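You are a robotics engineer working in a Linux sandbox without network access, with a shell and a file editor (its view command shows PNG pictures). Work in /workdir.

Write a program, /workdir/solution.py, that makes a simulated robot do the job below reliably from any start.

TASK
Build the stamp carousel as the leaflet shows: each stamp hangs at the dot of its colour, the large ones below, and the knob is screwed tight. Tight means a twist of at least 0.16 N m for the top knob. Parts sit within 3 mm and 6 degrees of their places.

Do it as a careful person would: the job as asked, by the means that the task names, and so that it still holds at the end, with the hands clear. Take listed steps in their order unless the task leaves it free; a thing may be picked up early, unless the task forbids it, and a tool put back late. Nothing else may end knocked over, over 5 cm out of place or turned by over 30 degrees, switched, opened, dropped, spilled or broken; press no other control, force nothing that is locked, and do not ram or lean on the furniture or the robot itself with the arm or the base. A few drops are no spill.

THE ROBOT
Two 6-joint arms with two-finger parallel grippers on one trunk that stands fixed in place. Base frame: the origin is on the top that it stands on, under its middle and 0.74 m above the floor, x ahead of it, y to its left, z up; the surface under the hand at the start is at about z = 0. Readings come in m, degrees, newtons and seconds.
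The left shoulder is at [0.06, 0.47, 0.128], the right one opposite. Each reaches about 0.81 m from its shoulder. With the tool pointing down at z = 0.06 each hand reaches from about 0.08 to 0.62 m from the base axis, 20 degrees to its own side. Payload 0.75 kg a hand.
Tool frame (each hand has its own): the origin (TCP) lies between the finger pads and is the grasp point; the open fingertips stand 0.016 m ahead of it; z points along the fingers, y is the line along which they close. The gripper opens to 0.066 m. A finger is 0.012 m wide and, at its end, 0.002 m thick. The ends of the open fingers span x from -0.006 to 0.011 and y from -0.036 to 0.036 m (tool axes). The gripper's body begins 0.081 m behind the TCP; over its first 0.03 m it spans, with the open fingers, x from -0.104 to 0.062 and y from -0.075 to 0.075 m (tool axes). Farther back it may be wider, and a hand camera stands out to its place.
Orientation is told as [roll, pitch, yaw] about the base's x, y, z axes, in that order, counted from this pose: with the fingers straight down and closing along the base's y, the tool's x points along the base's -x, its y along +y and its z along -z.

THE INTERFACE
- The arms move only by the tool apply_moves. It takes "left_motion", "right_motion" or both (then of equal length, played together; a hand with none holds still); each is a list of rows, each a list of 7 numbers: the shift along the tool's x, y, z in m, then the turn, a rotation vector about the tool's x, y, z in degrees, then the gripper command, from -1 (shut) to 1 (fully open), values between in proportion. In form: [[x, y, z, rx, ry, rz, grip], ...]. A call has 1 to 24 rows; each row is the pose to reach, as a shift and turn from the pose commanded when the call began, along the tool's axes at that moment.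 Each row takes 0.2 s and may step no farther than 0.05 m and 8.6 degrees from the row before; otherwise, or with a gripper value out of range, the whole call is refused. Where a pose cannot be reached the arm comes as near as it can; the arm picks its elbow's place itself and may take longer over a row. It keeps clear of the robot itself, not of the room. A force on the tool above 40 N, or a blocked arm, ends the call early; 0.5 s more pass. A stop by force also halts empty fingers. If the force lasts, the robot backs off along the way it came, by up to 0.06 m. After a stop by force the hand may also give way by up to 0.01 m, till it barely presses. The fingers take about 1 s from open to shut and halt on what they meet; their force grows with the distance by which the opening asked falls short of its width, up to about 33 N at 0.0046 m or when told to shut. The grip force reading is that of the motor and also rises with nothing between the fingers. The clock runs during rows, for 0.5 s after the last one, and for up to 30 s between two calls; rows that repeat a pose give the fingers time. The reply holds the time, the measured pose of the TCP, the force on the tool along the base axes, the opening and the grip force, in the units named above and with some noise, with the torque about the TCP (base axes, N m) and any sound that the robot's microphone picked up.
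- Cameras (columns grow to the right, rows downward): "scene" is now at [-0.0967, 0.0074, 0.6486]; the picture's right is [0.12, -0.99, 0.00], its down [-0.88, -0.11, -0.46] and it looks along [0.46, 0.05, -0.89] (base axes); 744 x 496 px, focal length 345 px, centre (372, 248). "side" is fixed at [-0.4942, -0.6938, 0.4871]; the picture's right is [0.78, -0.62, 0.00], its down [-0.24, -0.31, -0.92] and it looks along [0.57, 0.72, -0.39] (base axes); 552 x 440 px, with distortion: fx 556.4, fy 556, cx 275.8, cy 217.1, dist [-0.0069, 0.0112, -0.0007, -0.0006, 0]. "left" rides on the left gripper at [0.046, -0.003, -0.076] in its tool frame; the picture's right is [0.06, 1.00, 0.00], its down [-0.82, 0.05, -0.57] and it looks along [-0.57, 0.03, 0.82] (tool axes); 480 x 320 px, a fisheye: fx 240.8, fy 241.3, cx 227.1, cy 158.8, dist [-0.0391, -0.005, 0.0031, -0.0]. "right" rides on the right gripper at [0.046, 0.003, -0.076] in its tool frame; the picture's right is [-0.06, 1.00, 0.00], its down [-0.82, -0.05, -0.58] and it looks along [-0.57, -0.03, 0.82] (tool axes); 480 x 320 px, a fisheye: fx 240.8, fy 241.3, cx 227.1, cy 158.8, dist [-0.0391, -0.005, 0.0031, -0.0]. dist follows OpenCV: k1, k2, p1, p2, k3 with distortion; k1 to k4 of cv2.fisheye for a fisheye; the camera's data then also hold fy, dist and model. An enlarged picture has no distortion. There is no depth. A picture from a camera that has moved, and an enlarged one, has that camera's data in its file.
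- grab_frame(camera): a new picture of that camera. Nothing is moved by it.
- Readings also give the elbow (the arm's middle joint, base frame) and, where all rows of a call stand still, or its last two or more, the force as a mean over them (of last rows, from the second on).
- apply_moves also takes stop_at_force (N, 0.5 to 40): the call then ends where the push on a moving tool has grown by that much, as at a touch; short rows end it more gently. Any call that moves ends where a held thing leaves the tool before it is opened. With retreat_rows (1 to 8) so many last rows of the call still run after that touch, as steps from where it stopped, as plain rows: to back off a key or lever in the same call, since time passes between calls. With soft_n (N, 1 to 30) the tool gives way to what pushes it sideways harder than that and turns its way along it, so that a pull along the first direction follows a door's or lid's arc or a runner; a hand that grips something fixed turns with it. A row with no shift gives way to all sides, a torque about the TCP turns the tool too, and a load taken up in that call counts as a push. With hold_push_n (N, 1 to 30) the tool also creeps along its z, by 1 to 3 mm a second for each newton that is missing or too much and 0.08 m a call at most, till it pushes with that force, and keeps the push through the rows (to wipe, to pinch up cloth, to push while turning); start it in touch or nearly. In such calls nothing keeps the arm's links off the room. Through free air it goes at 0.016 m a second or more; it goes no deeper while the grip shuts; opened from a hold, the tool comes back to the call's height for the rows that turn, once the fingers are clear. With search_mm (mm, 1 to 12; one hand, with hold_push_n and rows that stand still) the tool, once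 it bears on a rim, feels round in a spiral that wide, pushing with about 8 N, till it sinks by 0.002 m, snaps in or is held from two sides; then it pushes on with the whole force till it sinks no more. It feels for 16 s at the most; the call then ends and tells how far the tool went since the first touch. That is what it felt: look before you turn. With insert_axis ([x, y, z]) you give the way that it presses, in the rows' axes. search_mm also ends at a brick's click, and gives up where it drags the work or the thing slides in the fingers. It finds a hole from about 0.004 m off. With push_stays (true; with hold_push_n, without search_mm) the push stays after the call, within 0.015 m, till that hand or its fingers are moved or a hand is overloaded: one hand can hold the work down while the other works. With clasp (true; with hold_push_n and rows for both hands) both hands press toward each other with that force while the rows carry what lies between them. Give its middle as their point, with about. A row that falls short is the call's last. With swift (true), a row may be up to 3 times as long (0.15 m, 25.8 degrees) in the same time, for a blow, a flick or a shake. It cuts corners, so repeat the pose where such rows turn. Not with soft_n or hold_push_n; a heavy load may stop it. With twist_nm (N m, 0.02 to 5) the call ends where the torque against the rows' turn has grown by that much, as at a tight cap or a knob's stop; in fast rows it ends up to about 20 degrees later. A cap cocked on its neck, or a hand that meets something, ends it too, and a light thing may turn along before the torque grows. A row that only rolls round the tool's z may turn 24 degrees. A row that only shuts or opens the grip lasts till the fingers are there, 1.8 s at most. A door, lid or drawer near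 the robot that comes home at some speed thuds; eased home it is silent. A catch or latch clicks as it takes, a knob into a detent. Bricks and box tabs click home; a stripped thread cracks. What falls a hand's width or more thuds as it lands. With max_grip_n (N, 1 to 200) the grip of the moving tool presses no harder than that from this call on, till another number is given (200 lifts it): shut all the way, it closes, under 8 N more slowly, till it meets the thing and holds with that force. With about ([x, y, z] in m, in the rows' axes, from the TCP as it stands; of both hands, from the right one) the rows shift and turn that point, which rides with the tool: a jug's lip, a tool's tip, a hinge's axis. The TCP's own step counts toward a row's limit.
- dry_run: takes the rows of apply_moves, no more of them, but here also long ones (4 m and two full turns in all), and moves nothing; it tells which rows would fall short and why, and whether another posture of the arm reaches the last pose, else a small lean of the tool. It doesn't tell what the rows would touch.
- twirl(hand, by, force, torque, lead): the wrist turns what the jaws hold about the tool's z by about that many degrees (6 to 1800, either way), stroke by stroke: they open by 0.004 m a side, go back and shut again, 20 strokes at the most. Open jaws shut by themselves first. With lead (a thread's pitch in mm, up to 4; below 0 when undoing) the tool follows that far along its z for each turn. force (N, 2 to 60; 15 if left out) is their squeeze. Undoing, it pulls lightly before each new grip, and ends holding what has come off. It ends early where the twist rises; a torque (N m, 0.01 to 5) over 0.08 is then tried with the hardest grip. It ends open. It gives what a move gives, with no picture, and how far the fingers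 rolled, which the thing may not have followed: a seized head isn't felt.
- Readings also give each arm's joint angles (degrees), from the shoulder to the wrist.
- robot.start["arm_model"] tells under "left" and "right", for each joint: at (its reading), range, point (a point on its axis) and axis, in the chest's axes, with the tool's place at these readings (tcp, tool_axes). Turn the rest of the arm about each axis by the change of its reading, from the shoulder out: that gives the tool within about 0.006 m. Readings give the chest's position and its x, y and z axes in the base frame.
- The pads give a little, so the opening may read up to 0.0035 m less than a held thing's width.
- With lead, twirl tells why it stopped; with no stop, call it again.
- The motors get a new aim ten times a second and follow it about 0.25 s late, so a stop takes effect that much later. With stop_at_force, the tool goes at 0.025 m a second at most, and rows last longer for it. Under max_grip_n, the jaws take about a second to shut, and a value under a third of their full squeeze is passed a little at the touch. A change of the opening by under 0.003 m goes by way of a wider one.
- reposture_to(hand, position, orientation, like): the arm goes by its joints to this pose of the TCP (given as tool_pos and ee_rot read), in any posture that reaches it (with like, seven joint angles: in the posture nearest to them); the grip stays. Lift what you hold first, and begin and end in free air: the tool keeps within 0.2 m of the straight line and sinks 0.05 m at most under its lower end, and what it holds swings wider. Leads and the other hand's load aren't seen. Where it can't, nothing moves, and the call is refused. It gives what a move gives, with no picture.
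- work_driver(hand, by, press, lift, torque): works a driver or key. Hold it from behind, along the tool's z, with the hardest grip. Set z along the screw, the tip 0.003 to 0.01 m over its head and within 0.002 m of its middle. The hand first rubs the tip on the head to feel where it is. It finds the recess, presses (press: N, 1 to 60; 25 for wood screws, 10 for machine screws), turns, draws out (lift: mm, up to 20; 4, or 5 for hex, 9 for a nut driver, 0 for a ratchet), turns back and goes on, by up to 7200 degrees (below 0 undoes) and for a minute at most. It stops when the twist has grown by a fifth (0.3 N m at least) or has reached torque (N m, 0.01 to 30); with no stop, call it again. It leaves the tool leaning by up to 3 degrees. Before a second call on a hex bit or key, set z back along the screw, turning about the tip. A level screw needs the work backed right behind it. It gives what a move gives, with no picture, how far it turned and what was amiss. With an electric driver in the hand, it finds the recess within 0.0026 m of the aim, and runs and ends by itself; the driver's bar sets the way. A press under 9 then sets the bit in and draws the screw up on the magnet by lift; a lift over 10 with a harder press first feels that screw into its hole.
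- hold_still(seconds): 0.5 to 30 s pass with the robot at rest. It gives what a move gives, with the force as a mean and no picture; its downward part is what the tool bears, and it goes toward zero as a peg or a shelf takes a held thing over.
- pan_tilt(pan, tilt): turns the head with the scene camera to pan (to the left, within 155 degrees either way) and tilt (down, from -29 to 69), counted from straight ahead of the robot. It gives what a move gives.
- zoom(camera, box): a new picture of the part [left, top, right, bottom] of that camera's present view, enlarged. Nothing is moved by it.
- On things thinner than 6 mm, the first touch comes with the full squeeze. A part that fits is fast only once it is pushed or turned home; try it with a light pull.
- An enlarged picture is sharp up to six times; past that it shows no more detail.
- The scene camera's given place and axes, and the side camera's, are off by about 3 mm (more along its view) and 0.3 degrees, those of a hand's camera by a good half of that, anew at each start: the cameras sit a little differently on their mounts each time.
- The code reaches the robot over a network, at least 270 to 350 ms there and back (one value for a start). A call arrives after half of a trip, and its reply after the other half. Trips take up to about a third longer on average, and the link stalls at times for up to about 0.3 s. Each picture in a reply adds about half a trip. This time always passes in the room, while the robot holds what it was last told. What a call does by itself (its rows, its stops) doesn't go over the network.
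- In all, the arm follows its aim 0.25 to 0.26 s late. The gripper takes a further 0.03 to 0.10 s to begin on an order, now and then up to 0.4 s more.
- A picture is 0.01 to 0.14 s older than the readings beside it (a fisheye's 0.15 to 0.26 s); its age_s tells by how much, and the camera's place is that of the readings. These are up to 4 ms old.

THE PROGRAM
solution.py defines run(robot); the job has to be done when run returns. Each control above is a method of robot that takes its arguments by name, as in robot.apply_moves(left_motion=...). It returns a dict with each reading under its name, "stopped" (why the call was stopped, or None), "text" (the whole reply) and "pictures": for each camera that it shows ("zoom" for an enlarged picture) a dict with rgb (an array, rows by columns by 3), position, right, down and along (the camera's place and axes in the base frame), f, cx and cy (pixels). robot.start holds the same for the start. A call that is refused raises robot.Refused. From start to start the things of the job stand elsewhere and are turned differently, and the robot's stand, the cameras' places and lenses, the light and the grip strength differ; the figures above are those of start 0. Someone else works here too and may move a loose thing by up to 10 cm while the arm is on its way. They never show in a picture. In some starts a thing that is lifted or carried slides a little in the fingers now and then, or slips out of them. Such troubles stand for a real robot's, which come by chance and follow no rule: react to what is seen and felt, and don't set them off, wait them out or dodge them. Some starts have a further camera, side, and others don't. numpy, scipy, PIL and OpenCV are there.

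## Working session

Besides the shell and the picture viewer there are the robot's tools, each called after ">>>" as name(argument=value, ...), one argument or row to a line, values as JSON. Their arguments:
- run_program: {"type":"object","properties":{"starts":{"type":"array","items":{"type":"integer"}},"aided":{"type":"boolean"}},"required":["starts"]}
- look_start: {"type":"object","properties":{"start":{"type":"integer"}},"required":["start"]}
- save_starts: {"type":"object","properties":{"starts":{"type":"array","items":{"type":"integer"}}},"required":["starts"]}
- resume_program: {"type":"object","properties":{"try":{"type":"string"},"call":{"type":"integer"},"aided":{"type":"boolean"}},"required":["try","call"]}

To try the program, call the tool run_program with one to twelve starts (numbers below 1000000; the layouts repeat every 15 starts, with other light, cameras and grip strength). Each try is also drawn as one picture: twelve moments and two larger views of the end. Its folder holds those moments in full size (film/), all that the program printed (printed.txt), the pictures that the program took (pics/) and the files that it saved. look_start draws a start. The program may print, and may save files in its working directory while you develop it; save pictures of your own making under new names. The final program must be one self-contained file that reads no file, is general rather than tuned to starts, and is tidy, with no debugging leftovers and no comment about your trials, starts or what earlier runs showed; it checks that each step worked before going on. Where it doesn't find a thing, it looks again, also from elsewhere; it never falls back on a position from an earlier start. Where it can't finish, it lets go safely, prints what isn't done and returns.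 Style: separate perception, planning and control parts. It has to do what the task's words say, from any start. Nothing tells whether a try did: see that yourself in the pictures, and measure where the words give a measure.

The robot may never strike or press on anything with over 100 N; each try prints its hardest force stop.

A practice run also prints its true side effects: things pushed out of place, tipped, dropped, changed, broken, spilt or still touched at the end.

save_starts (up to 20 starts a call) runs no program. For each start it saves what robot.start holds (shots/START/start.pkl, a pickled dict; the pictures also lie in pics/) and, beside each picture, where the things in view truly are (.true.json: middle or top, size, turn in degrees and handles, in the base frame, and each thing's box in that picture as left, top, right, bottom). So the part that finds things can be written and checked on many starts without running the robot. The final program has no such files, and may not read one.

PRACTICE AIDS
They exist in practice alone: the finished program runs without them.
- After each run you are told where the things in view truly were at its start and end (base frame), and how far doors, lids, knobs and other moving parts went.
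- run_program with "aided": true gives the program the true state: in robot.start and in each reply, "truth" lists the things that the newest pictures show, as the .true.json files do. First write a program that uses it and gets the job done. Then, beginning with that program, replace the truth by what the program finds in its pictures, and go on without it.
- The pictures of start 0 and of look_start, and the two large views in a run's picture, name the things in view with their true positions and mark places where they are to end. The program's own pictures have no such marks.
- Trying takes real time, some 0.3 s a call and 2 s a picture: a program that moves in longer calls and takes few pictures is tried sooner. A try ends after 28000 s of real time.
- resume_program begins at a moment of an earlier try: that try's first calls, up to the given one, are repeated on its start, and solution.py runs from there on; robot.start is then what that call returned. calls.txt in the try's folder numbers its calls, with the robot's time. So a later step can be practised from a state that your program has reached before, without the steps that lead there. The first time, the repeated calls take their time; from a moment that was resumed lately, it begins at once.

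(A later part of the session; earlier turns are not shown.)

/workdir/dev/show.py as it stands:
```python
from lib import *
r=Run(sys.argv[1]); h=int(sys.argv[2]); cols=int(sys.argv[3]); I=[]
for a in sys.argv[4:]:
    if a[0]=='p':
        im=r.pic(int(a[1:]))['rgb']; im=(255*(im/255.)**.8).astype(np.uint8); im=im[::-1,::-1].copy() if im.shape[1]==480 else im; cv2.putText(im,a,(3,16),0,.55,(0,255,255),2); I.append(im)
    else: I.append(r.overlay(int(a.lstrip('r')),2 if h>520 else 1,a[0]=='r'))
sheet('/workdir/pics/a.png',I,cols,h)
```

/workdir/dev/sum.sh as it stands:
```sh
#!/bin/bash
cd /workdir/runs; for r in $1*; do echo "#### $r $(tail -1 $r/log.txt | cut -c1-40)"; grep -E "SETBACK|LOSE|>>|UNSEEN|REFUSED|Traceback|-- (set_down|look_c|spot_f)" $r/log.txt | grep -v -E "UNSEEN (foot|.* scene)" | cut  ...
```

>>> run_program(
  starts=[30,31,33,34,35,36,37,38,39,40],
  aided=true,
)

```text
start 30: the program ran to its end; ended at 834 s after 534 calls; force stops 0; side effects: none; picture: runs/019_start30/film.png
truly, at the start (base frame, m): carousel foot middle [0.144, -0.024, 0.09], turned -67.0 degrees; short sleeve middle [0.199, 0.157, 0.032], turned -89.0 degrees; large wheel middle [0.141, 0.283, 0.018], turned -64.0 degrees; large stamp middle [0.138, -0.228, 0.035], turned -88.0 degrees; large stamp middle [0.01, -0.291, 0.035], turned -88.0 degrees; large stamp middle [0.077, -0.347, 0.035], turned -88.0 degrees; large stamp middle [0.201, -0.168, 0.035], turned -88.0 degrees; large stamp middle [0.071, -0.172, 0.035], turned -88.0 degrees; large stamp middle [0.205, -0.285, 0.035], turned -88.0 degrees; large stamp middle [0.008, -0.232, 0.035], turned -88.0 degrees; large stamp middle [0.14, -0.287, 0.035], turned -88.0 degrees; long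 sleeve middle [0.137, 0.154, 0.037], turned -89.0 degrees; small wheel middle [0.024, 0.187, 0.018], turned -64.0 degrees; small stamp middle [0.012, -0.349, 0.035], turned -88.0 degrees; small stamp middle [0.073, -0.23, 0.035], turned -88.0 degrees; small stamp middle [0.006, -0.174, 0.035], turned -88.0 degrees
truly, at the end (base frame, m): carousel foot middle [0.143, -0.023, 0.09], turned -68.0 degrees; short sleeve middle [0.144, -0.023, 0.046], turned -75.0 degrees; large wheel middle [0.144, -0.023, 0.08], turned -125.0 degrees; large stamp middle [0.089, 0.016, 0.069], turned 137.0 degrees; large stamp middle [0.078, -0.034, 0.069], turned 150.0 degrees; large stamp middle [0.105, -0.077, 0.069], turned 2.0 degrees; large stamp middle [0.156, -0.088, 0.069], turned -78.0 degrees; large stamp middle [0.198, -0.061, 0.069], turned -57.0 degrees; large stamp middle [0.209, -0.012, 0.069], turned 23.0 degrees; large stamp middle [0.182, 0.032, 0.069], turned 17.0 degrees; large stamp middle [0.133, 0.043, 0.069], turned 98.0 degrees; long sleeve middle [0.144, -0.023, 0.119], turned -107.0 degrees; small wheel middle [0.144, -0.023, 0.158], turned 27.0 degrees; small stamp middle [0.161, -0.056, 0.147], turned -92.0 degrees; small stamp middle [0.182, -0.016, 0.147], turned 56.0 degrees; small stamp middle [0.149, 0.016, 0.147], turned 116.0 degrees
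Setback: the short sleeve slipped out of the right hand
The carousel is built and the knob is tight.

start 31: the program ran to its end; ended at 980 s after 595 calls; force stops 0; side effects: none; picture: runs/019_start31/film.png
truly, at the start (base frame, m): carousel foot middle [0.138, -0.006, 0.09], turned -77.0 degrees; short sleeve middle [0.201, 0.15, 0.032], turned -83.0 degrees; large wheel middle [0.131, 0.268, 0.018], turned -58.0 degrees; large stamp middle [0.137, -0.222, 0.035], turned -91.0 degrees; large stamp middle [0.006, -0.279, 0.035], turned -91.0 degrees; large stamp middle [0.071, -0.338, 0.035], turned -91.0 degrees; large stamp middle [0.202, -0.164, 0.035], turned -91.0 degrees; large stamp middle [0.072, -0.163, 0.035], turned -91.0 degrees; large stamp middle [0.201, -0.281, 0.035], turned -91.0 degrees; large stamp middle [0.007, -0.221, 0.035], turned -91.0 degrees; large stamp middle [0.136, -0.281, 0.035], turned -91.0 degrees; long sleeve middle [0.14, 0.141, 0.037], turned -83.0 degrees; small wheel middle [0.025, 0.161, 0.018], turned -58.0 degrees; small stamp middle [0.006, -0.338, 0.035], turned -91.0 degrees; small stamp middle [0.072, -0.221, 0.035], turned -91.0 degrees; small stamp middle [0.007, -0.162, 0.035], turned -91.0 degrees
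truly, at the end (base frame, m): carousel foot middle [0.136, -0.004, 0.09], turned -80.0 degrees; short sleeve middle [0.136, -0.004, 0.046], turned -77.0 degrees; large wheel middle [0.136, -0.004, 0.08], turned -124.0 degrees; large stamp middle [0.081, 0.034, 0.069], turned 136.0 degrees; large stamp middle [0.069, -0.017, 0.069], turned 149.0 degrees; large stamp middle [0.098, -0.06, 0.069], turned 8.0 degrees; large stamp middle [0.149, -0.071, 0.069], turned -80.0 degrees; large stamp middle [0.191, -0.041, 0.069], turned -56.0 degrees; large stamp middle [0.201, 0.008, 0.069], turned 22.0 degrees; large stamp middle [0.173, 0.051, 0.069], turned 18.0 degrees; large stamp middle [0.124, 0.061, 0.069], turned 94.0 degrees; long sleeve middle [0.136, -0.004, 0.119], turned -82.0 degrees; small wheel middle [0.135, -0.004, 0.158], turned 97.0 degrees; small stamp middle [0.175, 0.002, 0.147], turned 21.0 degrees; small stamp middle [0.143, 0.035, 0.147], turned 118.0 degrees; small stamp middle [0.102, 0.015, 0.147], turned 175.0 degrees
Setback: the post does not show under the long sleeve
Setback: the blue small stamp slipped out of the right hand
The carousel is built and the knob is tight.

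start 33: the program ran to its end; ended at 959 s after 632 calls; force stops 0; side effects: none; picture: runs/019_start33/film.png
truly, at the start (base frame, m): carousel foot middle [0.131, 0.017, 0.09], turned -82.0 degrees; short sleeve middle [0.211, 0.17, 0.032], turned -81.0 degrees; large wheel middle [0.137, 0.286, 0.018], turned -56.0 degrees; large stamp middle [0.137, -0.195, 0.035], turned -84.0 degrees; large stamp middle [0.014, -0.266, 0.035], turned -84.0 degrees; large stamp middle [0.084, -0.318, 0.035], turned -84.0 degrees; large stamp middle [0.196, -0.13, 0.035], turned -84.0 degrees; large stamp middle [0.067, -0.143, 0.035], turned -84.0 degrees; large stamp middle [0.208, -0.247, 0.035], turned -84.0 degrees; large stamp middle [0.008, -0.207, 0.035], turned -84.0 degrees; large stamp middle [0.143, -0.253, 0.035], turned -84.0 degrees; long sleeve middle [0.15, 0.159, 0.037], turned -81.0 degrees; small wheel middle [0.035, 0.176, 0.018], turned -56.0 degrees; small stamp middle [0.019, -0.324, 0.035], turned -84.0 degrees; small stamp middle [0.073, -0.201, 0.035], turned -84.0 degrees; small stamp middle [0.002, -0.149, 0.035], turned -84.0 degrees
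truly, at the end (base frame, m): carousel foot middle [0.131, 0.017, 0.09], turned -82.0 degrees; short sleeve middle [0.132, 0.017, 0.046], turned -71.0 degrees; large wheel middle [0.131, 0.017, 0.08], turned -124.0 degrees; large stamp middle [0.077, 0.055, 0.069], turned 67.0 degrees; large stamp middle [0.066, 0.005, 0.069], turned 156.0 degrees; large stamp middle [0.093, -0.038, 0.069], turned -82.0 degrees; large stamp middle [0.143, -0.049, 0.069], turned -95.0 degrees; large stamp middle [0.187, -0.02, 0.069], turned -48.0 degrees; large stamp middle [0.198, 0.029, 0.069], turned 20.0 degrees; large stamp middle [0.169, 0.072, 0.069], turned 24.0 degrees; large stamp middle [0.119, 0.083, 0.069], turned 102.0 degrees; long sleeve middle [0.131, 0.017, 0.119], turned -106.0 degrees; small wheel middle [0.131, 0.018, 0.158], turned 21.0 degrees; small stamp middle [0.145, -0.017, 0.147], turned -112.0 degrees; small stamp middle [0.171, 0.02, 0.147], turned 54.0 degrees; small stamp middle [0.14, 0.056, 0.147], turned 109.0 degrees
Setback: the short sleeve slipped out of the right hand
Setback: the short sleeve is not where it was
Setback: the red large stamp slipped out of the right hand
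Setback: the blue large stamp slipped out of the right hand
Setback: the teal large stamp slipped out of the right hand
The carousel is built and the knob is tight.

start 34: the program ran to its end; ended at 994 s after 652 calls; force stops 0; side effects: none; picture: runs/019_start34/film.png
truly, at the start (base frame, m): carousel foot middle [0.149, 0.024, 0.09], turned -95.0 degrees; short sleeve middle [0.211, 0.172, 0.032], turned -88.0 degrees; large wheel middle [0.151, 0.296, 0.018], turned -63.0 degrees; large stamp middle [0.13, -0.217, 0.035], turned -93.0 degrees; large stamp middle [-0.003, -0.268, 0.035], turned -93.0 degrees; large stamp middle [0.059, -0.33, 0.035], turned -93.0 degrees; large stamp middle [0.198, -0.162, 0.035], turned -93.0 degrees; large stamp middle [0.068, -0.155, 0.035], turned -93.0 degrees; large stamp middle [0.192, -0.278, 0.035], turned -93.0 degrees; large stamp middle [0.0, -0.21, 0.035], turned -93.0 degrees; large stamp middle [0.127, -0.275, 0.035], turned -93.0 degrees; long sleeve middle [0.149, 0.168, 0.037], turned -88.0 degrees; small wheel middle [0.036, 0.198, 0.018], turned -63.0 degrees; small stamp middle [-0.006, -0.326, 0.035], turned -93.0 degrees; small stamp middle [0.065, -0.213, 0.035], turned -93.0 degrees; small stamp middle [0.003, -0.151, 0.035], turned -93.0 degrees
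truly, at the end (base frame, m): carousel foot middle [0.148, 0.024, 0.09], turned -96.0 degrees; short sleeve middle [0.148, 0.025, 0.046], turned -75.0 degrees; large wheel middle [0.148, 0.025, 0.08], turned -125.0 degrees; large stamp middle [0.093, 0.064, 0.069], turned 133.0 degrees; large stamp middle [0.081, 0.013, 0.069], turned 147.0 degrees; large stamp middle [0.109, -0.032, 0.069], turned 18.0 degrees; large stamp middle [0.159, -0.042, 0.069], turned -83.0 degrees; large stamp middle [0.203, -0.014, 0.069], turned -70.0 degrees; large stamp middle [0.213, 0.037, 0.069], turned 22.0 degrees; large stamp middle [0.187, 0.08, 0.069], turned 17.0 degrees; large stamp middle [0.137, 0.091, 0.069], turned 63.0 degrees; long sleeve middle [0.148, 0.025, 0.119], turned -101.0 degrees; small wheel middle [0.148, 0.025, 0.158], turned 162.0 degrees; small stamp middle [0.161, 0.063, 0.147], turned 11.0 degrees; small stamp middle [0.117, 0.048, 0.147], turned 108.0 degrees; small stamp middle [0.118, 0.003, 0.147], turned -111.0 degrees
Setback: the teal large stamp slipped out of the right hand
Setback: the long sleeve slipped out of the left hand
Setback: the small wheel slipped out of the left hand
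Setback: the small wheel slipped out of the left hand
Setback: the blue small stamp slipped out of the right hand
The carousel is built and the knob is tight.

start 35: the program ran to its end; ended at 947 s after 482 calls; force stops 0; side effects: none; picture: runs/019_start35/film.png
truly, at the start (base frame, m): carousel foot middle [0.138, 0.009, 0.09], turned -109.0 degrees; short sleeve middle [0.202, 0.169, 0.032], turned -88.0 degrees; large wheel middle [0.141, 0.292, 0.018], turned -63.0 degrees; large stamp middle [0.154, -0.211, 0.035], turned -91.0 degrees; large stamp middle [0.023, -0.269, 0.035], turned -91.0 degrees; large stamp middle [0.088, -0.328, 0.035], turned -91.0 degrees; large stamp middle [0.22, -0.154, 0.035], turned -91.0 degrees; large stamp middle [0.09, -0.152, 0.035], turned -91.0 degrees; large stamp middle [0.218, -0.271, 0.035], turned -91.0 degrees; large stamp middle [0.024, -0.21, 0.035], turned -91.0 degrees; large stamp middle [0.153, -0.27, 0.035], turned -91.0 degrees; long sleeve middle [0.14, 0.164, 0.037], turned -88.0 degrees; small wheel middle [0.027, 0.193, 0.018], turned -63.0 degrees; small stamp middle [0.023, -0.327, 0.035], turned -91.0 degrees; small stamp middle [0.089, -0.211, 0.035], turned -91.0 degrees; small stamp middle [0.025, -0.152, 0.035], turned -91.0 degrees
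truly, at the end (base frame, m): carousel foot middle [0.138, 0.009, 0.09], turned -109.0 degrees; short sleeve middle [0.139, 0.009, 0.046], turned -77.0 degrees; large wheel middle [0.214, 0.189, 0.044], turned -61.0 degrees; large stamp middle [0.154, -0.211, 0.035], turned -91.0 degrees; large stamp middle [0.023, -0.269, 0.035], turned -91.0 degrees; large stamp middle [0.088, -0.328, 0.035], turned -91.0 degrees; large stamp middle [0.22, -0.154, 0.035], turned -91.0 degrees; large stamp middle [0.09, -0.152, 0.035], turned -91.0 degrees; large stamp middle [0.218, -0.271, 0.035], turned -91.0 degrees; large stamp middle [0.024, -0.21, 0.035], turned -91.0 degrees; large stamp middle [0.153, -0.27, 0.035], turned -91.0 degrees; long sleeve middle [0.14, 0.163, 0.037], turned -88.0 degrees; small wheel middle [0.027, 0.192, 0.018], turned -63.0 degrees; small stamp middle [0.023, -0.327, 0.035], turned -91.0 degrees; small stamp middle [0.089, -0.211, 0.035], turned -91.0 degrees; small stamp middle [0.025, -0.152, 0.035], turned -91.0 degrees
Setback: the fingers missed the short sleeve
Setback: the large wheel slipped out of the left hand
Setback: the large wheel is nowhere to be seen
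Setback: the large wheel is nowhere to be seen
Setback: the large wheel is nowhere to be seen
Setback: the large wheel is nowhere to be seen
Setback: the large wheel is nowhere to be seen
Setback: the large wheel is nowhere to be seen
Not done: putting on the large wheel; hanging the red large stamp, orange large stamp, yellow large stamp, green large stamp, teal large stamp, blue large stamp, purple large stamp, pink large stamp; checking the large wheel; putting on the long sleeve; putting on the small wheel; hanging the white small stamp, red small stamp, yellow small stamp, green small stamp, blue small stamp; checking the small wheel; putting on the knob; tightening the knob

start 36: the program ran to its end; ended at 718 s after 423 calls; force stops 0; side effects: none; picture: runs/019_start36/film.png
truly, at the start (base frame, m): carousel foot middle [0.145, -0.037, 0.09], turned -83.0 degrees; short sleeve middle [0.199, 0.141, 0.032], turned -92.0 degrees; large wheel middle [0.147, 0.269, 0.018], turned -67.0 degrees; large stamp middle [0.154, -0.229, 0.035], turned -92.0 degrees; large stamp middle [0.022, -0.283, 0.035], turned -92.0 degrees; large stamp middle [0.085, -0.344, 0.035], turned -92.0 degrees; large stamp middle [0.221, -0.173, 0.035], turned -92.0 degrees; large stamp middle [0.091, -0.168, 0.035], turned -92.0 degrees; large stamp middle [0.217, -0.29, 0.035], turned -92.0 degrees; large stamp middle [0.024, -0.224, 0.035], turned -92.0 degrees; large stamp middle [0.152, -0.287, 0.035], turned -92.0 degrees; long sleeve middle [0.137, 0.141, 0.037], turned -92.0 degrees; small wheel middle [0.026, 0.178, 0.018], turned -67.0 degrees; small stamp middle [0.02, -0.341, 0.035], turned -92.0 degrees; small stamp middle [0.089, -0.227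, 0.035], turned -92.0 degrees; small stamp middle [0.026, -0.166, 0.035], turned -92.0 degrees
truly, at the end (base frame, m): carousel foot middle [0.145, -0.037, 0.09], turned -83.0 degrees; short sleeve middle [0.145, -0.037, 0.046], turned -61.0 degrees; large wheel middle [0.145, -0.037, 0.08], turned -167.0 degrees; large stamp middle [0.13, 0.028, 0.069], turned 95.0 degrees; large stamp middle [0.088, -0.001, 0.069], turned 107.0 degrees; large stamp middle [0.079, -0.052, 0.069], turned 97.0 degrees; large stamp middle [0.11, -0.094, 0.069], turned -71.0 degrees; large stamp middle [0.161, -0.103, 0.069], turned -99.0 degrees; large stamp middle [0.202, -0.072, 0.069], turned -34.0 degrees; large stamp middle [0.212, -0.021, 0.069], turned -38.0 degrees; large stamp middle [0.18, 0.02, 0.069], turned 41.0 degrees; long sleeve middle [0.145, -0.037, 0.119], turned -97.0 degrees; small wheel middle [0.025, 0.145, 0.023], turned -83.0 degrees; small stamp middle [0.02, -0.341, 0.035], turned -92.0 degrees; small stamp middle [0.089, -0.227, 0.035], turned -92.0 degrees; small stamp middle [0.026, -0.166, 0.035], turned -92.0 degrees
Setback: the short sleeve slipped out of the right hand
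Setback: the small wheel slipped out of the left hand
Setback: the small wheel is not where it was
Setback: the small wheel is not where it was
Setback: the small wheel is not where it was
Setback: the small wheel is not where it was
Setback: the small wheel is not where it was
Setback: the small wheel is not where it was
Setback: the small wheel is not where it was
Setback: the small wheel is not where it was
Setback: the small wheel is not where it was
Setback: the small wheel is not where it was
Setback: the small wheel is not where it was
Not done: putting on the small wheel; hanging the white small stamp, red small stamp, yellow small stamp, green small stamp, blue small stamp; checking the small wheel; putting on the knob; tightening the knob

start 37: the program ran to its end; ended at 805 s after 393 calls; force stops 0; side effects: none; picture: runs/019_start37/film.png
truly, at the start (base frame, m): carousel foot middle [0.162, -0.022, 0.09], turned -85.0 degrees; short sleeve middle [0.196, 0.152, 0.032], turned -89.0 degrees; large wheel middle [0.137, 0.277, 0.018], turned -64.0 degrees; large stamp middle [0.147, -0.206, 0.035], turned -89.0 degrees; large stamp middle [0.018, -0.266, 0.035], turned -89.0 degrees; large stamp middle [0.084, -0.324, 0.035], turned -89.0 degrees; large stamp middle [0.211, -0.146, 0.035], turned -89.0 degrees; large stamp middle [0.081, -0.148, 0.035], turned -89.0 degrees; large stamp middle [0.213, -0.263, 0.035], turned -89.0 degrees; large stamp middle [0.017, -0.208, 0.035], turned -89.0 degrees; large stamp middle [0.148, -0.264, 0.035], turned -89.0 degrees; long sleeve middle [0.134, 0.149, 0.037], turned -89.0 degrees; small wheel middle [0.022, 0.18, 0.018], turned -64.0 degrees; small stamp middle [0.019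, -0.325, 0.035], turned -89.0 degrees; small stamp middle [0.082, -0.207, 0.035], turned -89.0 degrees; small stamp middle [0.016, -0.149, 0.035], turned -89.0 degrees
truly, at the end (base frame, m): carousel foot middle [0.162, -0.022, 0.09], turned -85.0 degrees; short sleeve middle [0.162, -0.022, 0.046], turned -80.0 degrees; large wheel middle [0.191, 0.099, 0.029], turned 55.0 degrees; large stamp middle [0.147, -0.206, 0.035], turned -89.0 degrees; large stamp middle [0.018, -0.266, 0.035], turned -89.0 degrees; large stamp middle [0.084, -0.324, 0.035], turned -89.0 degrees; large stamp middle [0.211, -0.146, 0.035], turned -89.0 degrees; large stamp middle [0.081, -0.148, 0.035], turned -89.0 degrees; large stamp middle [0.213, -0.263, 0.035], turned -89.0 degrees; large stamp middle [0.017, -0.208, 0.035], turned -89.0 degrees; large stamp middle [0.148, -0.264, 0.035], turned -89.0 degrees; long sleeve middle [0.135, 0.148, 0.037], turned -88.0 degrees; small wheel middle [0.022, 0.18, 0.018], turned -64.0 degrees; small stamp middle [0.019, -0.325, 0.035], turned -89.0 degrees; small stamp middle [0.082, -0.207, 0.035], turned -89.0 degrees; small stamp middle [0.016, -0.149, 0.035], turned -89.0 degrees
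Setback: the large wheel slipped out of the left hand
Setback: the large wheel is nowhere to be seen
Setback: the large wheel is nowhere to be seen
Setback: the large wheel is nowhere to be seen
Setback: the large wheel is nowhere to be seen
Setback: the large wheel is nowhere to be seen
Not done: putting on the large wheel; hanging the red large stamp, orange large stamp, yellow large stamp, green large stamp, teal large stamp, blue large stamp, purple large stamp, pink large stamp; checking the large wheel; putting on the long sleeve; putting on the small wheel; hanging the white small stamp, red small stamp, yellow small stamp, green small stamp, blue small stamp; checking the small wheel; putting on the knob; tightening the knob

start 38: the program ran to its end; ended at 1414 s after 599 calls; force stops 0; side effects: sc small yellow on the floor; picture: runs/019_start38/film.png
truly, at the start (base frame, m): carousel foot middle [0.173, 0.015, 0.09], turned -81.0 degrees; short sleeve middle [0.213, 0.153, 0.032], turned -85.0 degrees; large wheel middle [0.146, 0.274, 0.018], turned -60.0 degrees; large stamp middle [0.128, -0.205, 0.035], turned -84.0 degrees; large stamp middle [0.004, -0.275, 0.035], turned -84.0 degrees; large stamp middle [0.074, -0.327, 0.035], turned -84.0 degrees; large stamp middle [0.187, -0.14, 0.035], turned -84.0 degrees; large stamp middle [0.057, -0.153, 0.035], turned -84.0 degrees; large stamp middle [0.198, -0.257, 0.035], turned -84.0 degrees; large stamp middle [-0.002, -0.217, 0.035], turned -84.0 degrees; large stamp middle [0.133, -0.263, 0.035], turned -84.0 degrees; long sleeve middle [0.152, 0.146, 0.037], turned -85.0 degrees; small wheel middle [0.037, 0.17, 0.018], turned -60.0 degrees; small stamp middle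 [0.01, -0.334, 0.035], turned -84.0 degrees; small stamp middle [0.063, -0.211, 0.035], turned -84.0 degrees; small stamp middle [-0.007, -0.159, 0.035], turned -84.0 degrees
truly, at the end (base frame, m): carousel foot middle [0.174, 0.015, 0.09], turned -81.0 degrees; short sleeve middle [0.173, 0.015, 0.046], turned -78.0 degrees; large wheel middle [0.173, 0.015, 0.08], turned 177.0 degrees; large stamp middle [0.177, 0.083, 0.069], turned 82.0 degrees; large stamp middle [0.128, 0.067, 0.069], turned 95.0 degrees; large stamp middle [0.106, 0.019, 0.069], turned -35.0 degrees; large stamp middle [0.123, -0.028, 0.069], turned -84.0 degrees; large stamp middle [0.169, -0.051, 0.069], turned -141.0 degrees; large stamp middle [0.218, -0.036, 0.069], turned 102.0 degrees; large stamp middle [0.24, 0.012, 0.069], turned -35.0 degrees; large stamp middle [0.224, 0.061, 0.069], turned 43.0 degrees; long sleeve middle [0.173, 0.015, 0.119], turned -89.0 degrees; small wheel middle [0.174, 0.015, 0.158], turned -76.0 degrees; small stamp middle [0.009, -0.353, 0.035], turned -74.0 degrees; small stamp middle [0.046, -0.26, 0.017], turned -1.0 degrees; small stamp middle [0.044, 0.441, -0.731], turned -33.0 degrees
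Setback: the fingers missed the short sleeve
Setback: the blue large stamp slipped out of the right hand
Setback: the right arm falls short (row 15: the arm would meet the robot's body; short by 0.008 m and 0.0 degrees)
Setback: the right arm finds no way
Setback: the right arm finds no way
Setback: the right arm finds no way
Setback: the right arm finds no way
Setback: there is no way to take the white small stamp
Setback: there is no way to take the white small stamp
Setback: there is no way to take the white small stamp
Setback: there is no way to take the white small stamp
Setback: there is no way to take the white small stamp
Setback: there is no way to take the white small stamp
Setback: there is no way to take the white small stamp
Not done: hanging the white small stamp, red small stamp, yellow small stamp, green small stamp, blue small stamp; checking the small wheel; putting on the knob; tightening the knob

start 39: the program ran to its end; ended at 839 s after 558 calls; force stops 0; side effects: none; picture: runs/019_start39/film.png
truly, at the start (base frame, m): carousel foot middle [0.16, -0.045, 0.09], turned -102.0 degrees; short sleeve middle [0.218, 0.176, 0.032], turned -80.0 degrees; large wheel middle [0.14, 0.291, 0.018], turned -55.0 degrees; large stamp middle [0.142, -0.231, 0.035], turned -90.0 degrees; large stamp middle [0.012, -0.289, 0.035], turned -90.0 degrees; large stamp middle [0.077, -0.347, 0.035], turned -90.0 degrees; large stamp middle [0.207, -0.172, 0.035], turned -90.0 degrees; large stamp middle [0.077, -0.172, 0.035], turned -90.0 degrees; large stamp middle [0.207, -0.289, 0.035], turned -90.0 degrees; large stamp middle [0.012, -0.23, 0.035], turned -90.0 degrees; large stamp middle [0.142, -0.289, 0.035], turned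 -90.0 degrees; long sleeve middle [0.157, 0.163, 0.037], turned -80.0 degrees; small wheel middle [0.041, 0.177, 0.018], turned -55.0 degrees; small stamp middle [0.012, -0.348, 0.035], turned -90.0 degrees; small stamp middle [0.077, -0.231, 0.035], turned -90.0 degrees; small stamp middle [0.012, -0.172, 0.035], turned -90.0 degrees
truly, at the end (base frame, m): carousel foot middle [0.16, -0.045, 0.09], turned -102.0 degrees; short sleeve middle [0.16, -0.045, 0.046], turned -76.0 degrees; large wheel middle [0.16, -0.045, 0.08], turned -123.0 degrees; large stamp middle [0.103, -0.008, 0.069], turned 138.0 degrees; large stamp middle [0.093, -0.059, 0.069], turned 150.0 degrees; large stamp middle [0.124, -0.101, 0.069], turned -2.0 degrees; large stamp middle [0.174, -0.111, 0.069], turned -77.0 degrees; large stamp middle [0.217, -0.081, 0.069], turned -56.0 degrees; large stamp middle [0.226, -0.031, 0.069], turned 25.0 degrees; large stamp middle [0.197, 0.012, 0.069], turned 20.0 degrees; large stamp middle [0.146, 0.021, 0.069], turned 98.0 degrees; long sleeve middle [0.16, -0.045, 0.119], turned -83.0 degrees; small wheel middle [0.159, -0.045, 0.158], turned 106.0 degrees; small stamp middle [0.012, -0.347, 0.035], turned -90.0 degrees; small stamp middle [0.161, -0.006, 0.146], turned 126.0 degrees; small stamp middle [0.124, -0.032, 0.146], turned -173.0 degrees
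Setback: the short sleeve slipped out of the left hand
Setback: the blue small stamp slipped out of the right hand
Not done: hanging the white small stamp, blue small stamp; checking the small wheel; putting on the knob; tightening the knob

start 40: the program ran to its end; ended at 993 s after 557 calls; force stops 0; side effects: none; picture: runs/019_start40/film.png
truly, at the start (base frame, m): carousel foot middle [0.155, -0.007, 0.09], turned -70.0 degrees; short sleeve middle [0.201, 0.135, 0.032], turned -88.0 degrees; large wheel middle [0.142, 0.26, 0.018], turned -63.0 degrees; large stamp middle [0.153, -0.22, 0.035], turned -88.0 degrees; large stamp middle [0.025, -0.284, 0.035], turned -88.0 degrees; large stamp middle [0.092, -0.34, 0.035], turned -88.0 degrees; large stamp middle [0.215, -0.159, 0.035], turned -88.0 degrees; large stamp middle [0.086, -0.165, 0.035], turned -88.0 degrees; large stamp middle [0.22, -0.276, 0.035], turned -88.0 degrees; large stamp middle [0.023, -0.225, 0.035], turned -88.0 degrees; large stamp middle [0.155, -0.279, 0.035], turned -88.0 degrees; long sleeve middle [0.139, 0.132, 0.037], turned -88.0 degrees; small wheel middle [0.026, 0.163, 0.018], turned -63.0 degrees; small stamp middle [0.027, -0.342, 0.035], turned -88.0 degrees; small stamp middle [0.088, -0.223, 0.035], turned -88.0 degrees; small stamp middle [0.021, -0.167, 0.035], turned -88.0 degrees
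truly, at the end (base frame, m): carousel foot middle [0.155, -0.007, 0.09], turned -70.0 degrees; short sleeve middle [0.154, -0.007, 0.046], turned -85.0 degrees; large wheel middle [0.154, -0.007, 0.08], turned 11.0 degrees; large stamp middle [0.168, -0.074, 0.069], turned -82.0 degrees; large stamp middle [0.211, -0.044, 0.069], turned -17.0 degrees; large stamp middle [0.221, 0.007, 0.069], turned 54.0 degrees; large stamp middle [0.193, 0.05, 0.069], turned 108.0 degrees; large stamp middle [0.141, 0.058, 0.071], turned 134.0 degrees; large stamp middle [0.098, 0.031, 0.069], turned -148.0 degrees; large stamp middle [0.087, -0.02, 0.069], turned -149.0 degrees; large stamp middle [0.116, -0.062, 0.069], turned -70.0 degrees; long sleeve middle [0.146, 0.092, 0.032], turned -101.0 degrees; small wheel middle [0.027, 0.163, 0.018], turned -63.0 degrees; small stamp middle [0.027, -0.342, 0.035], turned -88.0 degrees; small stamp middle [0.088, -0.223, 0.035], turned -88.0 degrees; small stamp middle [0.021, -0.167, 0.035], turned -88.0 degrees
Setback: the long sleeve slipped out of the left hand
Setback: the long sleeve is not where it was
Setback: the long sleeve is not where it was
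Setback: the long sleeve is not where it was
Setback: the long sleeve is not where it was
Setback: the long sleeve is not where it was
Setback: the long sleeve is not where it was
Setback: the long sleeve is not where it was
Setback: the long sleeve is not where it was
Setback: the long sleeve is not where it was
Setback: the long sleeve is not where it was
Setback: the long sleeve is not where it was
Not done: putting on the long sleeve; putting on the small wheel; hanging the white small stamp, red small stamp, yellow small stamp, green small stamp, blue small stamp; checking the small wheel; putting on the knob; tightening the knob
```

```bash
cd /workdir; dev/sum.sh 019_start3[1458] 200 16; grep -E "==|-- take|found|INJ" runs/019_start39/log.txt | tail -32 | cut -c1-150
```

```text
#### 019_start31 [595 980s] cpu 118.121022324
[261 425s]   >> INJECT long sleeve [141.9 141.7  28.8] tilt 0.1 yaw 0.1
[267 434s] SETBACK the post does not show under the long sleeve
[273 442s]   -- set_down left
[278 460s]   >> apply_moves the left forearm leant on something, up to 15 N
[279 463s]   >> apply_moves the left forearm leant on something, up to 28 N
[280 464s]   >> apply_moves the left forearm leant on something, up to 32 N
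[281 466s]   >> apply_moves the left forearm leant on something, up to 29 N
[435 709s]   >> INJECT blue small stamp [  90.1 -224.1   72. ] tilt 0.4 yaw -2.5
[437 714s]   LOSE blue small stamp [173.9 -63.4 128.6] tilt 0.4 yaw -9.4 no truth
[438 715s] SETBACK the blue small stamp slipped out of the right hand
#### 019_start34 [652 994s] cpu 150.84829571
[116 178s]   LOSE pink large stamp [ 123.9 -274.3    8. ] tilt 0.0 yaw 0.0 no truth
[201 308s]   >> INJECT teal large stamp [  69.8 -138.7   43.9] tilt 0.4 yaw -3.9
[203 311s]   LOSE teal large stamp [ 83.8 -62.4  52.7] tilt 2.0 yaw -12.3 no truth
[204 312s] SETBACK the teal large stamp slipped out of the right hand
[284 435s]   >> INJECT long sleeve [150.6 168.1  28.8] tilt 0.1 yaw 0.0
[286 440s]   LOSE long sleeve [147.5  23.5 202.6] tilt 0.2 yaw -5.3 no truth
[287 442s] SETBACK the long sleeve slipped out of the left hand
[296 447s]   LOSE long sleeve [129.3 153.8  14.7] tilt 90.4 yaw -148.5 err [  2.7   0.4 -22.5] true tilt 0
[340 516s]   >> INJECT small wheel [ 70.3 131.5 118.7] tilt 0.2 yaw 69.4
[341 518s]   >> apply_moves heard: thud
[342 520s]   LOSE small wheel [150.2  24.5 203. ] tilt 0.0 yaw 79.0 no truth
[343 522s] SETBACK the small wheel slipped out of the left hand
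[361 550s]   >> apply_moves stopped in row 1 (left hand): the held thing left the tool; the commanded pose is now the measured one
[361 550s]   LOSE small wheel [ 72.5 131.3  31. ] tilt 6.4 yaw 66.2 no truth
[362 552s] SETBACK the small wheel slipped out of the left hand
[465 704s]   >> INJECT blue small stamp [  64.8 -229.7   60.9] tilt 0.2 yaw -1.8
#### 019_start35 [482 947s] cpu 356.863649453
[33 62s]   LOSE short sleeve [207.2 168.5   8.1] tilt 0.0 yaw -0.0 err [ 2.2 -1.5 -0.9] true tilt 9
[33 62s] SETBACK the fingers missed the short sleeve
[95 148s]   >> INJECT large wheel [166.8 174.9 149.8] tilt 1.3 yaw 32.2
[96 150s]   >> apply_moves heard: thud
[97 152s]   LOSE large wheel [143.4   8.4 203.7] tilt 0.1 yaw 42.2 no truth
[98 154s] SETBACK the large wheel slipped out of the left hand
[136 159s]   -- spot_from left  
[139 235s]   -- spot_from left  
[142 240s]   -- spot_from left  
[145 248s]   -- spot_from right  
[150 258s]   -- spot_from right  
[153 264s]   -- spot_from left  
[158 276s]   -- spot_from left  
[161 282s]   -- spot_from left  
[164 289s]   -- spot_from right  
[169 300s]   -- spot_from right  
#### 019_start38 [599 776s] cpu 763.963889675
[32 61s]   LOSE short sleeve [217.5 151.8   8.1] tilt 0.0 yaw -0.0 err [ 7.5 -3.2 -0.9] true tilt 10
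[32 61s] SETBACK the fingers missed the short sleeve
[198 302s]   >> INJECT blue large stamp [ 108.8 -101.7   66.7] tilt 1.8 yaw 17.1
[200 304s]   LOSE blue large stamp [111.8 -68.7  51.1] tilt 2.1 yaw 17.3 no truth
[201 306s] SETBACK the blue large stamp slipped out of the right hand
[282 437s]   -- look_closer blue large stamp
[295 460s]   -- set_down right
[304 485s]   >> apply_moves heard: thud, thud, thud
[304 485s]   -- look_closer blue large stamp
[307 490s]     UNSEEN blue large stamp right
[310 494s]     UNSEEN blue large stamp right
[313 500s]     UNSEEN blue large stamp right
[323 519s]   -- set_down right
[355 568s]   LOSE white small stamp [  16.3 -335.2    8. ] tilt 0.0 yaw -0.0 err [ 7.3 17.8 -0.5] true tilt 0
[355 568s]   LOSE red small stamp [  69.1 -211.4    7.9] tilt 0.0 yaw 0.0 no truth
[355 568s]   LOSE yellow small stamp [  -1.2 -159.7    7.9] tilt 0.0 yaw 0.0 no truth
[349 530s]   -- take right yellow small stamp 
[368 560s] == hang_next small wheel
[369 560s]   -- take right green small stamp 
[386 590s] == hang_next small wheel
[387 590s]   -- take right blue small stamp 
[395 605s]   >> INJECT blue small stamp [ 175.2 -154.7  152.8] tilt 0.3 yaw -5.2
[398 609s] == recover
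[405 613s]   found blue small stamp fit 500 0.87 [ 183.4 -173.6   13.2] tilt 92.7 yaw 104.0 no truth
[405 613s] == hang_next small wheel
[406 613s]   -- take right green small stamp 
[419 649s] == hang_next small wheel
[420 649s]   -- take right green small stamp 
[432 667s] == hang_next small wheel
[433 667s]   -- take right green small stamp 
[449 689s] == hang_next small wheel
[450 689s]   -- take right green small stamp 
[462 707s] == hang_next small wheel
[463 707s]   -- take right green small stamp 
[475 725s] == hang_next small wheel
[476 725s]   -- take right green small stamp 
[489 744s] == hang_next small wheel
[490 744s]   -- take right green small stamp 
[502 761s] == hang_next small wheel
[503 761s]   -- take right green small stamp 
[515 779s] == hang_next small wheel
[516 779s]   -- take right green small stamp 
[528 796s] == hang_next small wheel
[529 796s]   -- take right green small stamp 
[542 815s] == hang_next small wheel
[543 815s]   -- take right green small stamp 
[556 833s] == finish
[558 839s] == end
```

```bash
cd /workdir; lg(){ awk -F'[][ ]' -v a=$2 -v b=$3 '$2>=a&&$2<=b' runs/$1/log.txt | cut -c1-${4:-185}; }; echo 'cd /workdir; awk -F"[][ ]" -v a=$2 -v b=$3 '"'"'$2>=a&&$2<=b'"'"' runs/$1/log.txt | cut -c1-${4:-185}' > dev/lg; chmod +x dev/lg; dev/lg 019_start38 27 33; echo; dev/lg 019_start38 285 305 | grep -v "fit "; echo; dev/lg 019_start31 260 282 | grep -v "fit "
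```

```text
[27 55s]     glide miss [ 5.   3.3 18.5] F [-0.3, -6.1, 11.7] w 34.7
[30 58s]     settle 3 [ 4.2  4.9 18.8] trim [ 0.13  0.3   0.2   0.04  0.3  -0.06]
[31 60s]     grip (0, 25) 26.8 F [2.3, 2.0, 11.8] w 6.3
[32 61s]     grip (0.0348,) 0.0 F [0.9, -6.4, 11.2] w 34.8
[32 61s]   LOSE short sleeve [217.5 151.8   8.1] tilt 0.0 yaw -0.0 err [ 7.5 -3.2 -0.9] true tilt 10
[32 61s] SETBACK the fingers missed the short sleeve
[33 62s]     glide miss [-0.7  0.1 -5.4] F [-0.3, -1.6, -4.1] w 35.3
[33 62s] == recover
[33 62s]     route [[216.0, 149.0, 161.0], [287.0, -364.0, 180.0]] worst [0.2, 0.0, 0.0] 0.8s

[285 441s]     seen blue large stamp right [104.9 -51.6  17.2] tilt 97.5 yaw -83.6 err [ 5.  -0.5 -0.3] true tilt 97
[285 441s]     grasp w 32.0 lean 50
[285 441s]   -- take right blue large stamp 
[285 441s]     route [[95.0, -86.0, 101.0], [102.0, -131.0, 94.0]] worst [0.0, 0.1, 0.5] 0.4s
[288 451s]     travel right [108. -81.  44.] miss [ 0.1 -0.9 -1. ] q [ 74.   4. 143. 130.  24.  36.] F [-0.8, -6.1, 3.2] w 47.2
[289 451s]     seen blue large stamp right [104.9 -51.2  17.4] tilt 97.5 yaw -83.6 err [ 5.1 -0.1  0. ] true tilt 97
[290 454s]     glide miss [2.4 1.1 5.3] F [-0.5, -12.6, 19.6] w 47.2
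[293 457s]     settle 3 [2.  2.6 7.8] trim [ 0.14  0.3   0.09  0.07 -0.07  0.03]
[294 458s]     grip (0, 25) 27.2 F [-1.6, -6.2, 21.0] w 30.2
[295 460s]     glide miss [-1.7  0.6 -2.6] F [0.8, 7.0, -4.6] w 30.2 load [106.9 -67.2  29. ] tilt 97.6 yaw -83.7 err [ 4.9 -0.1  0.5] true tilt 97
[295 460s]   -- set_down right
[295 460s]     route [[101.0, -117.0, 121.0], [33.0, -161.0, 188.0]] worst [4.4, 0.0, 1.0] 1.4s
[299 478s]     travel right [  33. -161.   68.] miss [-1.1  0.1  0.1] q [122.  14. 120. -46.  81. -39.] F [-0.7, 1.8, 4.3] w 30.2 load [  32.  -160.7   56.5] tilt 97.4 yaw -170.8 err [5
[300 478s]     held blue large stamp right [10.1 -0.6 34.9] [30.  -1.2] err [6.3 0.5 0.1] true tilt 96
[301 480s]     glide miss [ 3.2  4.6 13.7] F [3.5, -4.7, 27.9] w 30.2 load [  36.6 -155.5   45.6] tilt 96.0 yaw 166.6 err [ 4.8  0.6 -0.2] true tilt 95
[302 482s]     glide miss [ 5.4  9.1 19. ] F [5.4, -0.4, 32.8] w 30.2 load [  38.9 -150.9   44.9] tilt 95.5 yaw 158.1 err [ 5.1  0.5 -0.7] true tilt 95
[303 483s]     grip (np.float64(0.047),) 0.0 F [-0.2, 1.5, 3.6] w 47.3
[304 485s]   >> apply_moves heard: thud, thud, thud
[304 485s]     glide miss [ 0.  -1.  -3.4] F [0.2, -0.6, -4.8] w 47.3
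[304 485s]   -- look_closer blue large stamp
[304 485s]     route [[17.0, -163.0, 116.0], [64.0, -208.0, 100.0]] worst [0.3, 0.0, 0.0] 0.3s

[260 425s]     seen foot scene [139.6  -4.7   0.2] tilt 0.1 yaw 0.0 err [0.6 1.4 0.7] true tilt 0
[260 425s]     route [[151.0, 106.0, 203.0], [139.0, -2.0, 258.0]] worst [0.0, 0.0, 0.0] 0.5s
[261 425s]   >> INJECT long sleeve [141.9 141.7  28.8] tilt 0.1 yaw 0.1
[263 431s]     travel left [139.  -2. 258.] miss [-2.   1.4 -0.2] q [-80.   5.  83.  -0.  66.   2.] F [-0.6, 8.8, -3.5] w 17.5 load [137.6  -3.3 203. ] tilt 0.2 yaw -4.1 err [ 2.6 -3.2 
[264 431s]     held long sleeve left [ 6.  -0.1  7.2] [-37.2  -0. ] err [ 0.   1.1 13.9] true tilt 13
[265 434s]     glide miss [-1.6 -0.1 -1.1] F [1.0, -9.7, 1.7] w 17.5 load [137.8  -4.4 187. ] tilt 0.3 yaw -4.6 err [ 2.9 -4.5 13. ] true tilt 17
[266 434s]     held long sleeve left [ 8.9 -0.   9.4] [-48.2   0. ] err [ 0.4  0.3 10.7] true tilt 17
[266 434s]     UNSEEN foot left
[267 434s]     held long sleeve scene [ 9.1 -0.6  9.1] [-48.2  -0.6] err [-4.1  1.4  9.6] true tilt 17
[267 434s] SETBACK the post does not show under the long sleeve
[267 434s] == recover
[267 434s]     route [[124.0, 51.0, 299.0], [277.0, 369.0, 164.0]] worst [2.3, 0.0, 0.0] 0.4s
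[269 442s]     travel left [277. 369. 164.] miss [ 2.7 -0.9  1.8] q [-22. -56. 160.  -7.  21.  10.] F [1.6, -2.4, 3.1] w 17.5 load [289.1 363.3 101.8] tilt 0.0 yaw 49.2 err [ 2.1 -2.7  
[270 442s]     seen foot scene [138.8  -4.7   0.2] tilt 0.1 yaw 0.0 err [-0.1  1.4  0.7] true tilt 0
[270 442s]     seen large wheel scene [138.7  -4.5  70.5] tilt 0.0 yaw -30.9 err [-0.2  1.5  0.5] true tilt 0
[271 442s]     stock kn:347 0.87/92 smwh:348 0.95/417 whsm:349 0.93/138 resm:350 0.84/111 yesm:351 0.88/106 grsm:352 0.89/146 blsm:353 0.91/131
[271 442s] == thread long sleeve
[272 442s]     seen foot scene [138.8  -4.7   0.2] tilt 0.1 yaw 0.0 err [-0.1  1.3  0.7] true tilt 0
[272 442s]     seen large wheel scene [138.7  -4.5  70.5] tilt 0.0 yaw -30.9 err [-0.2  1.4  0.5] true tilt 0
[273 442s]     stock kn:372 0.86/91 smwh:373 0.96/422 whsm:374 0.93/137 resm:375 0.83/109 yesm:376 0.86/103 grsm:377 0.90/147 blsm:378 0.91/131
[273 442s]   -- set_down left
[273 442s]     route [[280.0, 368.0, 166.0], [204.0, -273.0, 102.0]] worst [0.0, 0.0, 0.0] 0.3s
[276 457s]     travel left [ 204. -273.  102.] miss [-9.   0.5 -0.2] q [-79.  59.  35.  -1.  30.   3.] F [-5.4, 19.6, -0.7] w 17.5 load [ 196.  -282.3   37.8] tilt 0.1 yaw -5.1 err [-3.
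[277 457s]     held long sleeve left [12.7 -0.1 10.5] [-51.7   0. ] err [-5.6  0.1  9.3] true tilt 7
[278 460s]   >> apply_moves the left forearm leant on something, up to 15 N
[278 460s]     glide miss [-6.8 -3.9 29.3] F [2.6, -13.8, 4.5] w 17.5 load [ 198.5 -289.4   43.3] tilt 2.2 yaw -5.1 err [-3.7 -0.3  9.3] true tilt 1
[279 463s]   >> apply_moves the left forearm leant on something, up to 28 N
[279 463s]     glide miss [-6.1 -5.8 39.9] F [-0.1, -3.8, 13.0] w 17.5 load [ 199.2 -293.    48.3] tilt 3.8 yaw -5.1 err [-3.  -1.1  9.3] true tilt 0
[280 464s]   >> apply_moves the left forearm leant on something, up to 32 N
[280 464s]     grip (0.0348,) 0.1 F [-0.4, 9.7, 11.6] w 34.6
[281 466s]   >> apply_moves the left forearm leant on something, up to 29 N
[281 466s]     glide miss [-1.   0.4 -1.8] F [3.6, -17.4, -2.2] w 34.6
[281 466s]   -- take right long sleeve 
[281 466s]     route [[194.0, -258.0, 260.0], [286.0, 364.0, 180.0]] worst [4.0, 0.0, 0.0] 0.4s
```

```bash
cd /workdir; dev/lg 019_start38 21 27 220; dev/lg 019_start35 23 28 220; ls runs/019_start38/film; cd dev; python3 show.py 019_start38 400 3 p26 p289 p300
```

```text
[21 44s]     travel right [ 287. -364.  180.] miss [-0.  -0.5 -0.4] q [ 24. -20. 120.  -1.  81.   2.] F [-0.8, 0.7, -4.8] w 66.0
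[22 44s]       fit 61 scene FOOT 1 share 0.91 n 398 [0.2 0.4 1.7] [-0.1 -0.   0. ] chi 2 0.1s
[22 44s]     seen foot scene [176.3  11.6   0. ] tilt 0.1 yaw -0.0 err [ 3.3 -3.3  0.5] true tilt 0
[23 44s]     stock shsl:62 0.97/150 losl:63 0.82/140 kn:64 0.87/92 lawh:65 0.88/718 rela:66 0.86/143 orla:67 0.89/147 yela:68 0.81/153 grla:69 0.84/143 tela:70 0.81/127 blla:71 0.82/156 pula:72 0.81/128 pila:73 0.84/155 
[23 44s]   -- take right short sleeve 
[23 44s]     route [[287.0, -364.0, 180.0], [216.0, 147.0, 136.0]] worst [0.0, 0.0, 0.0] 0.7s
[25 53s]     travel right [216. 147.  86.] miss [-0.4 -0.6  0.7] q [75. 39. 63. -1. 46.  2.] F [1.3, 2.5, 3.1] w 35.0
[26 53s]       fit 80 right SHORT_SLEEVE 1 share 0.92 n 132 [-11.1   2.8   2.2] [-0.2  1.6  0.1] chi 6 0.1s
[26 53s]     seen short sleeve right [217.5 151.8   8.1] tilt 0.0 yaw -0.0 err [ 4.5 -1.2  0.1] true tilt 0
[27 55s]     glide miss [ 5.   3.3 18.5] F [-0.3, -6.1, 11.7] w 34.7
[23 43s]     stock shsl:77 1.00/154 losl:78 0.89/151 kn:79 0.91/98 lawh:80 0.89/727 rela:81 0.81/142 orla:82 0.88/146 yela:83 0.77/147 grla:84 0.85/159 tela:85 0.84/134 blla:86 0.82/161 pula:87 0.81/128 pila:88 0.84/159 
[23 43s]   -- take right short sleeve 
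[23 43s]     route [[286.0, -363.0, 204.0], [195.0, 115.0, 166.0]] worst [0.0, 0.0, 0.1] 1.1s
[26 53s]     travel right [206. 164.  86.] miss [-3.2  0.7  0.3] q [77. 44. 56.  2. 50. -1.] F [-3.2, -14.2, -0.7] w 34.9
[27 53s]       fit 95 right SHORT_SLEEVE 1 share 0.89 n 129 [ 6.3 -0.8  7.8] [ 0.4  0.7 -0.1] chi 7 0.1s
[27 53s]     seen short sleeve right [207.2 168.5   8.1] tilt 0.0 yaw -0.0 err [ 5.2 -0.5  0.1] true tilt 0
[28 55s]     glide miss [-2.9  5.9 19.3] F [-1.6, 2.0, 11.2] w 34.9
00_0s.png
01_47s.png
02_94s.png
03_132s.png
04_208s.png
05_323s.png
06_503s.png
07_664s.png
08_822s.png
09_970s.png
10_1207s.png
11_1414s.png
```

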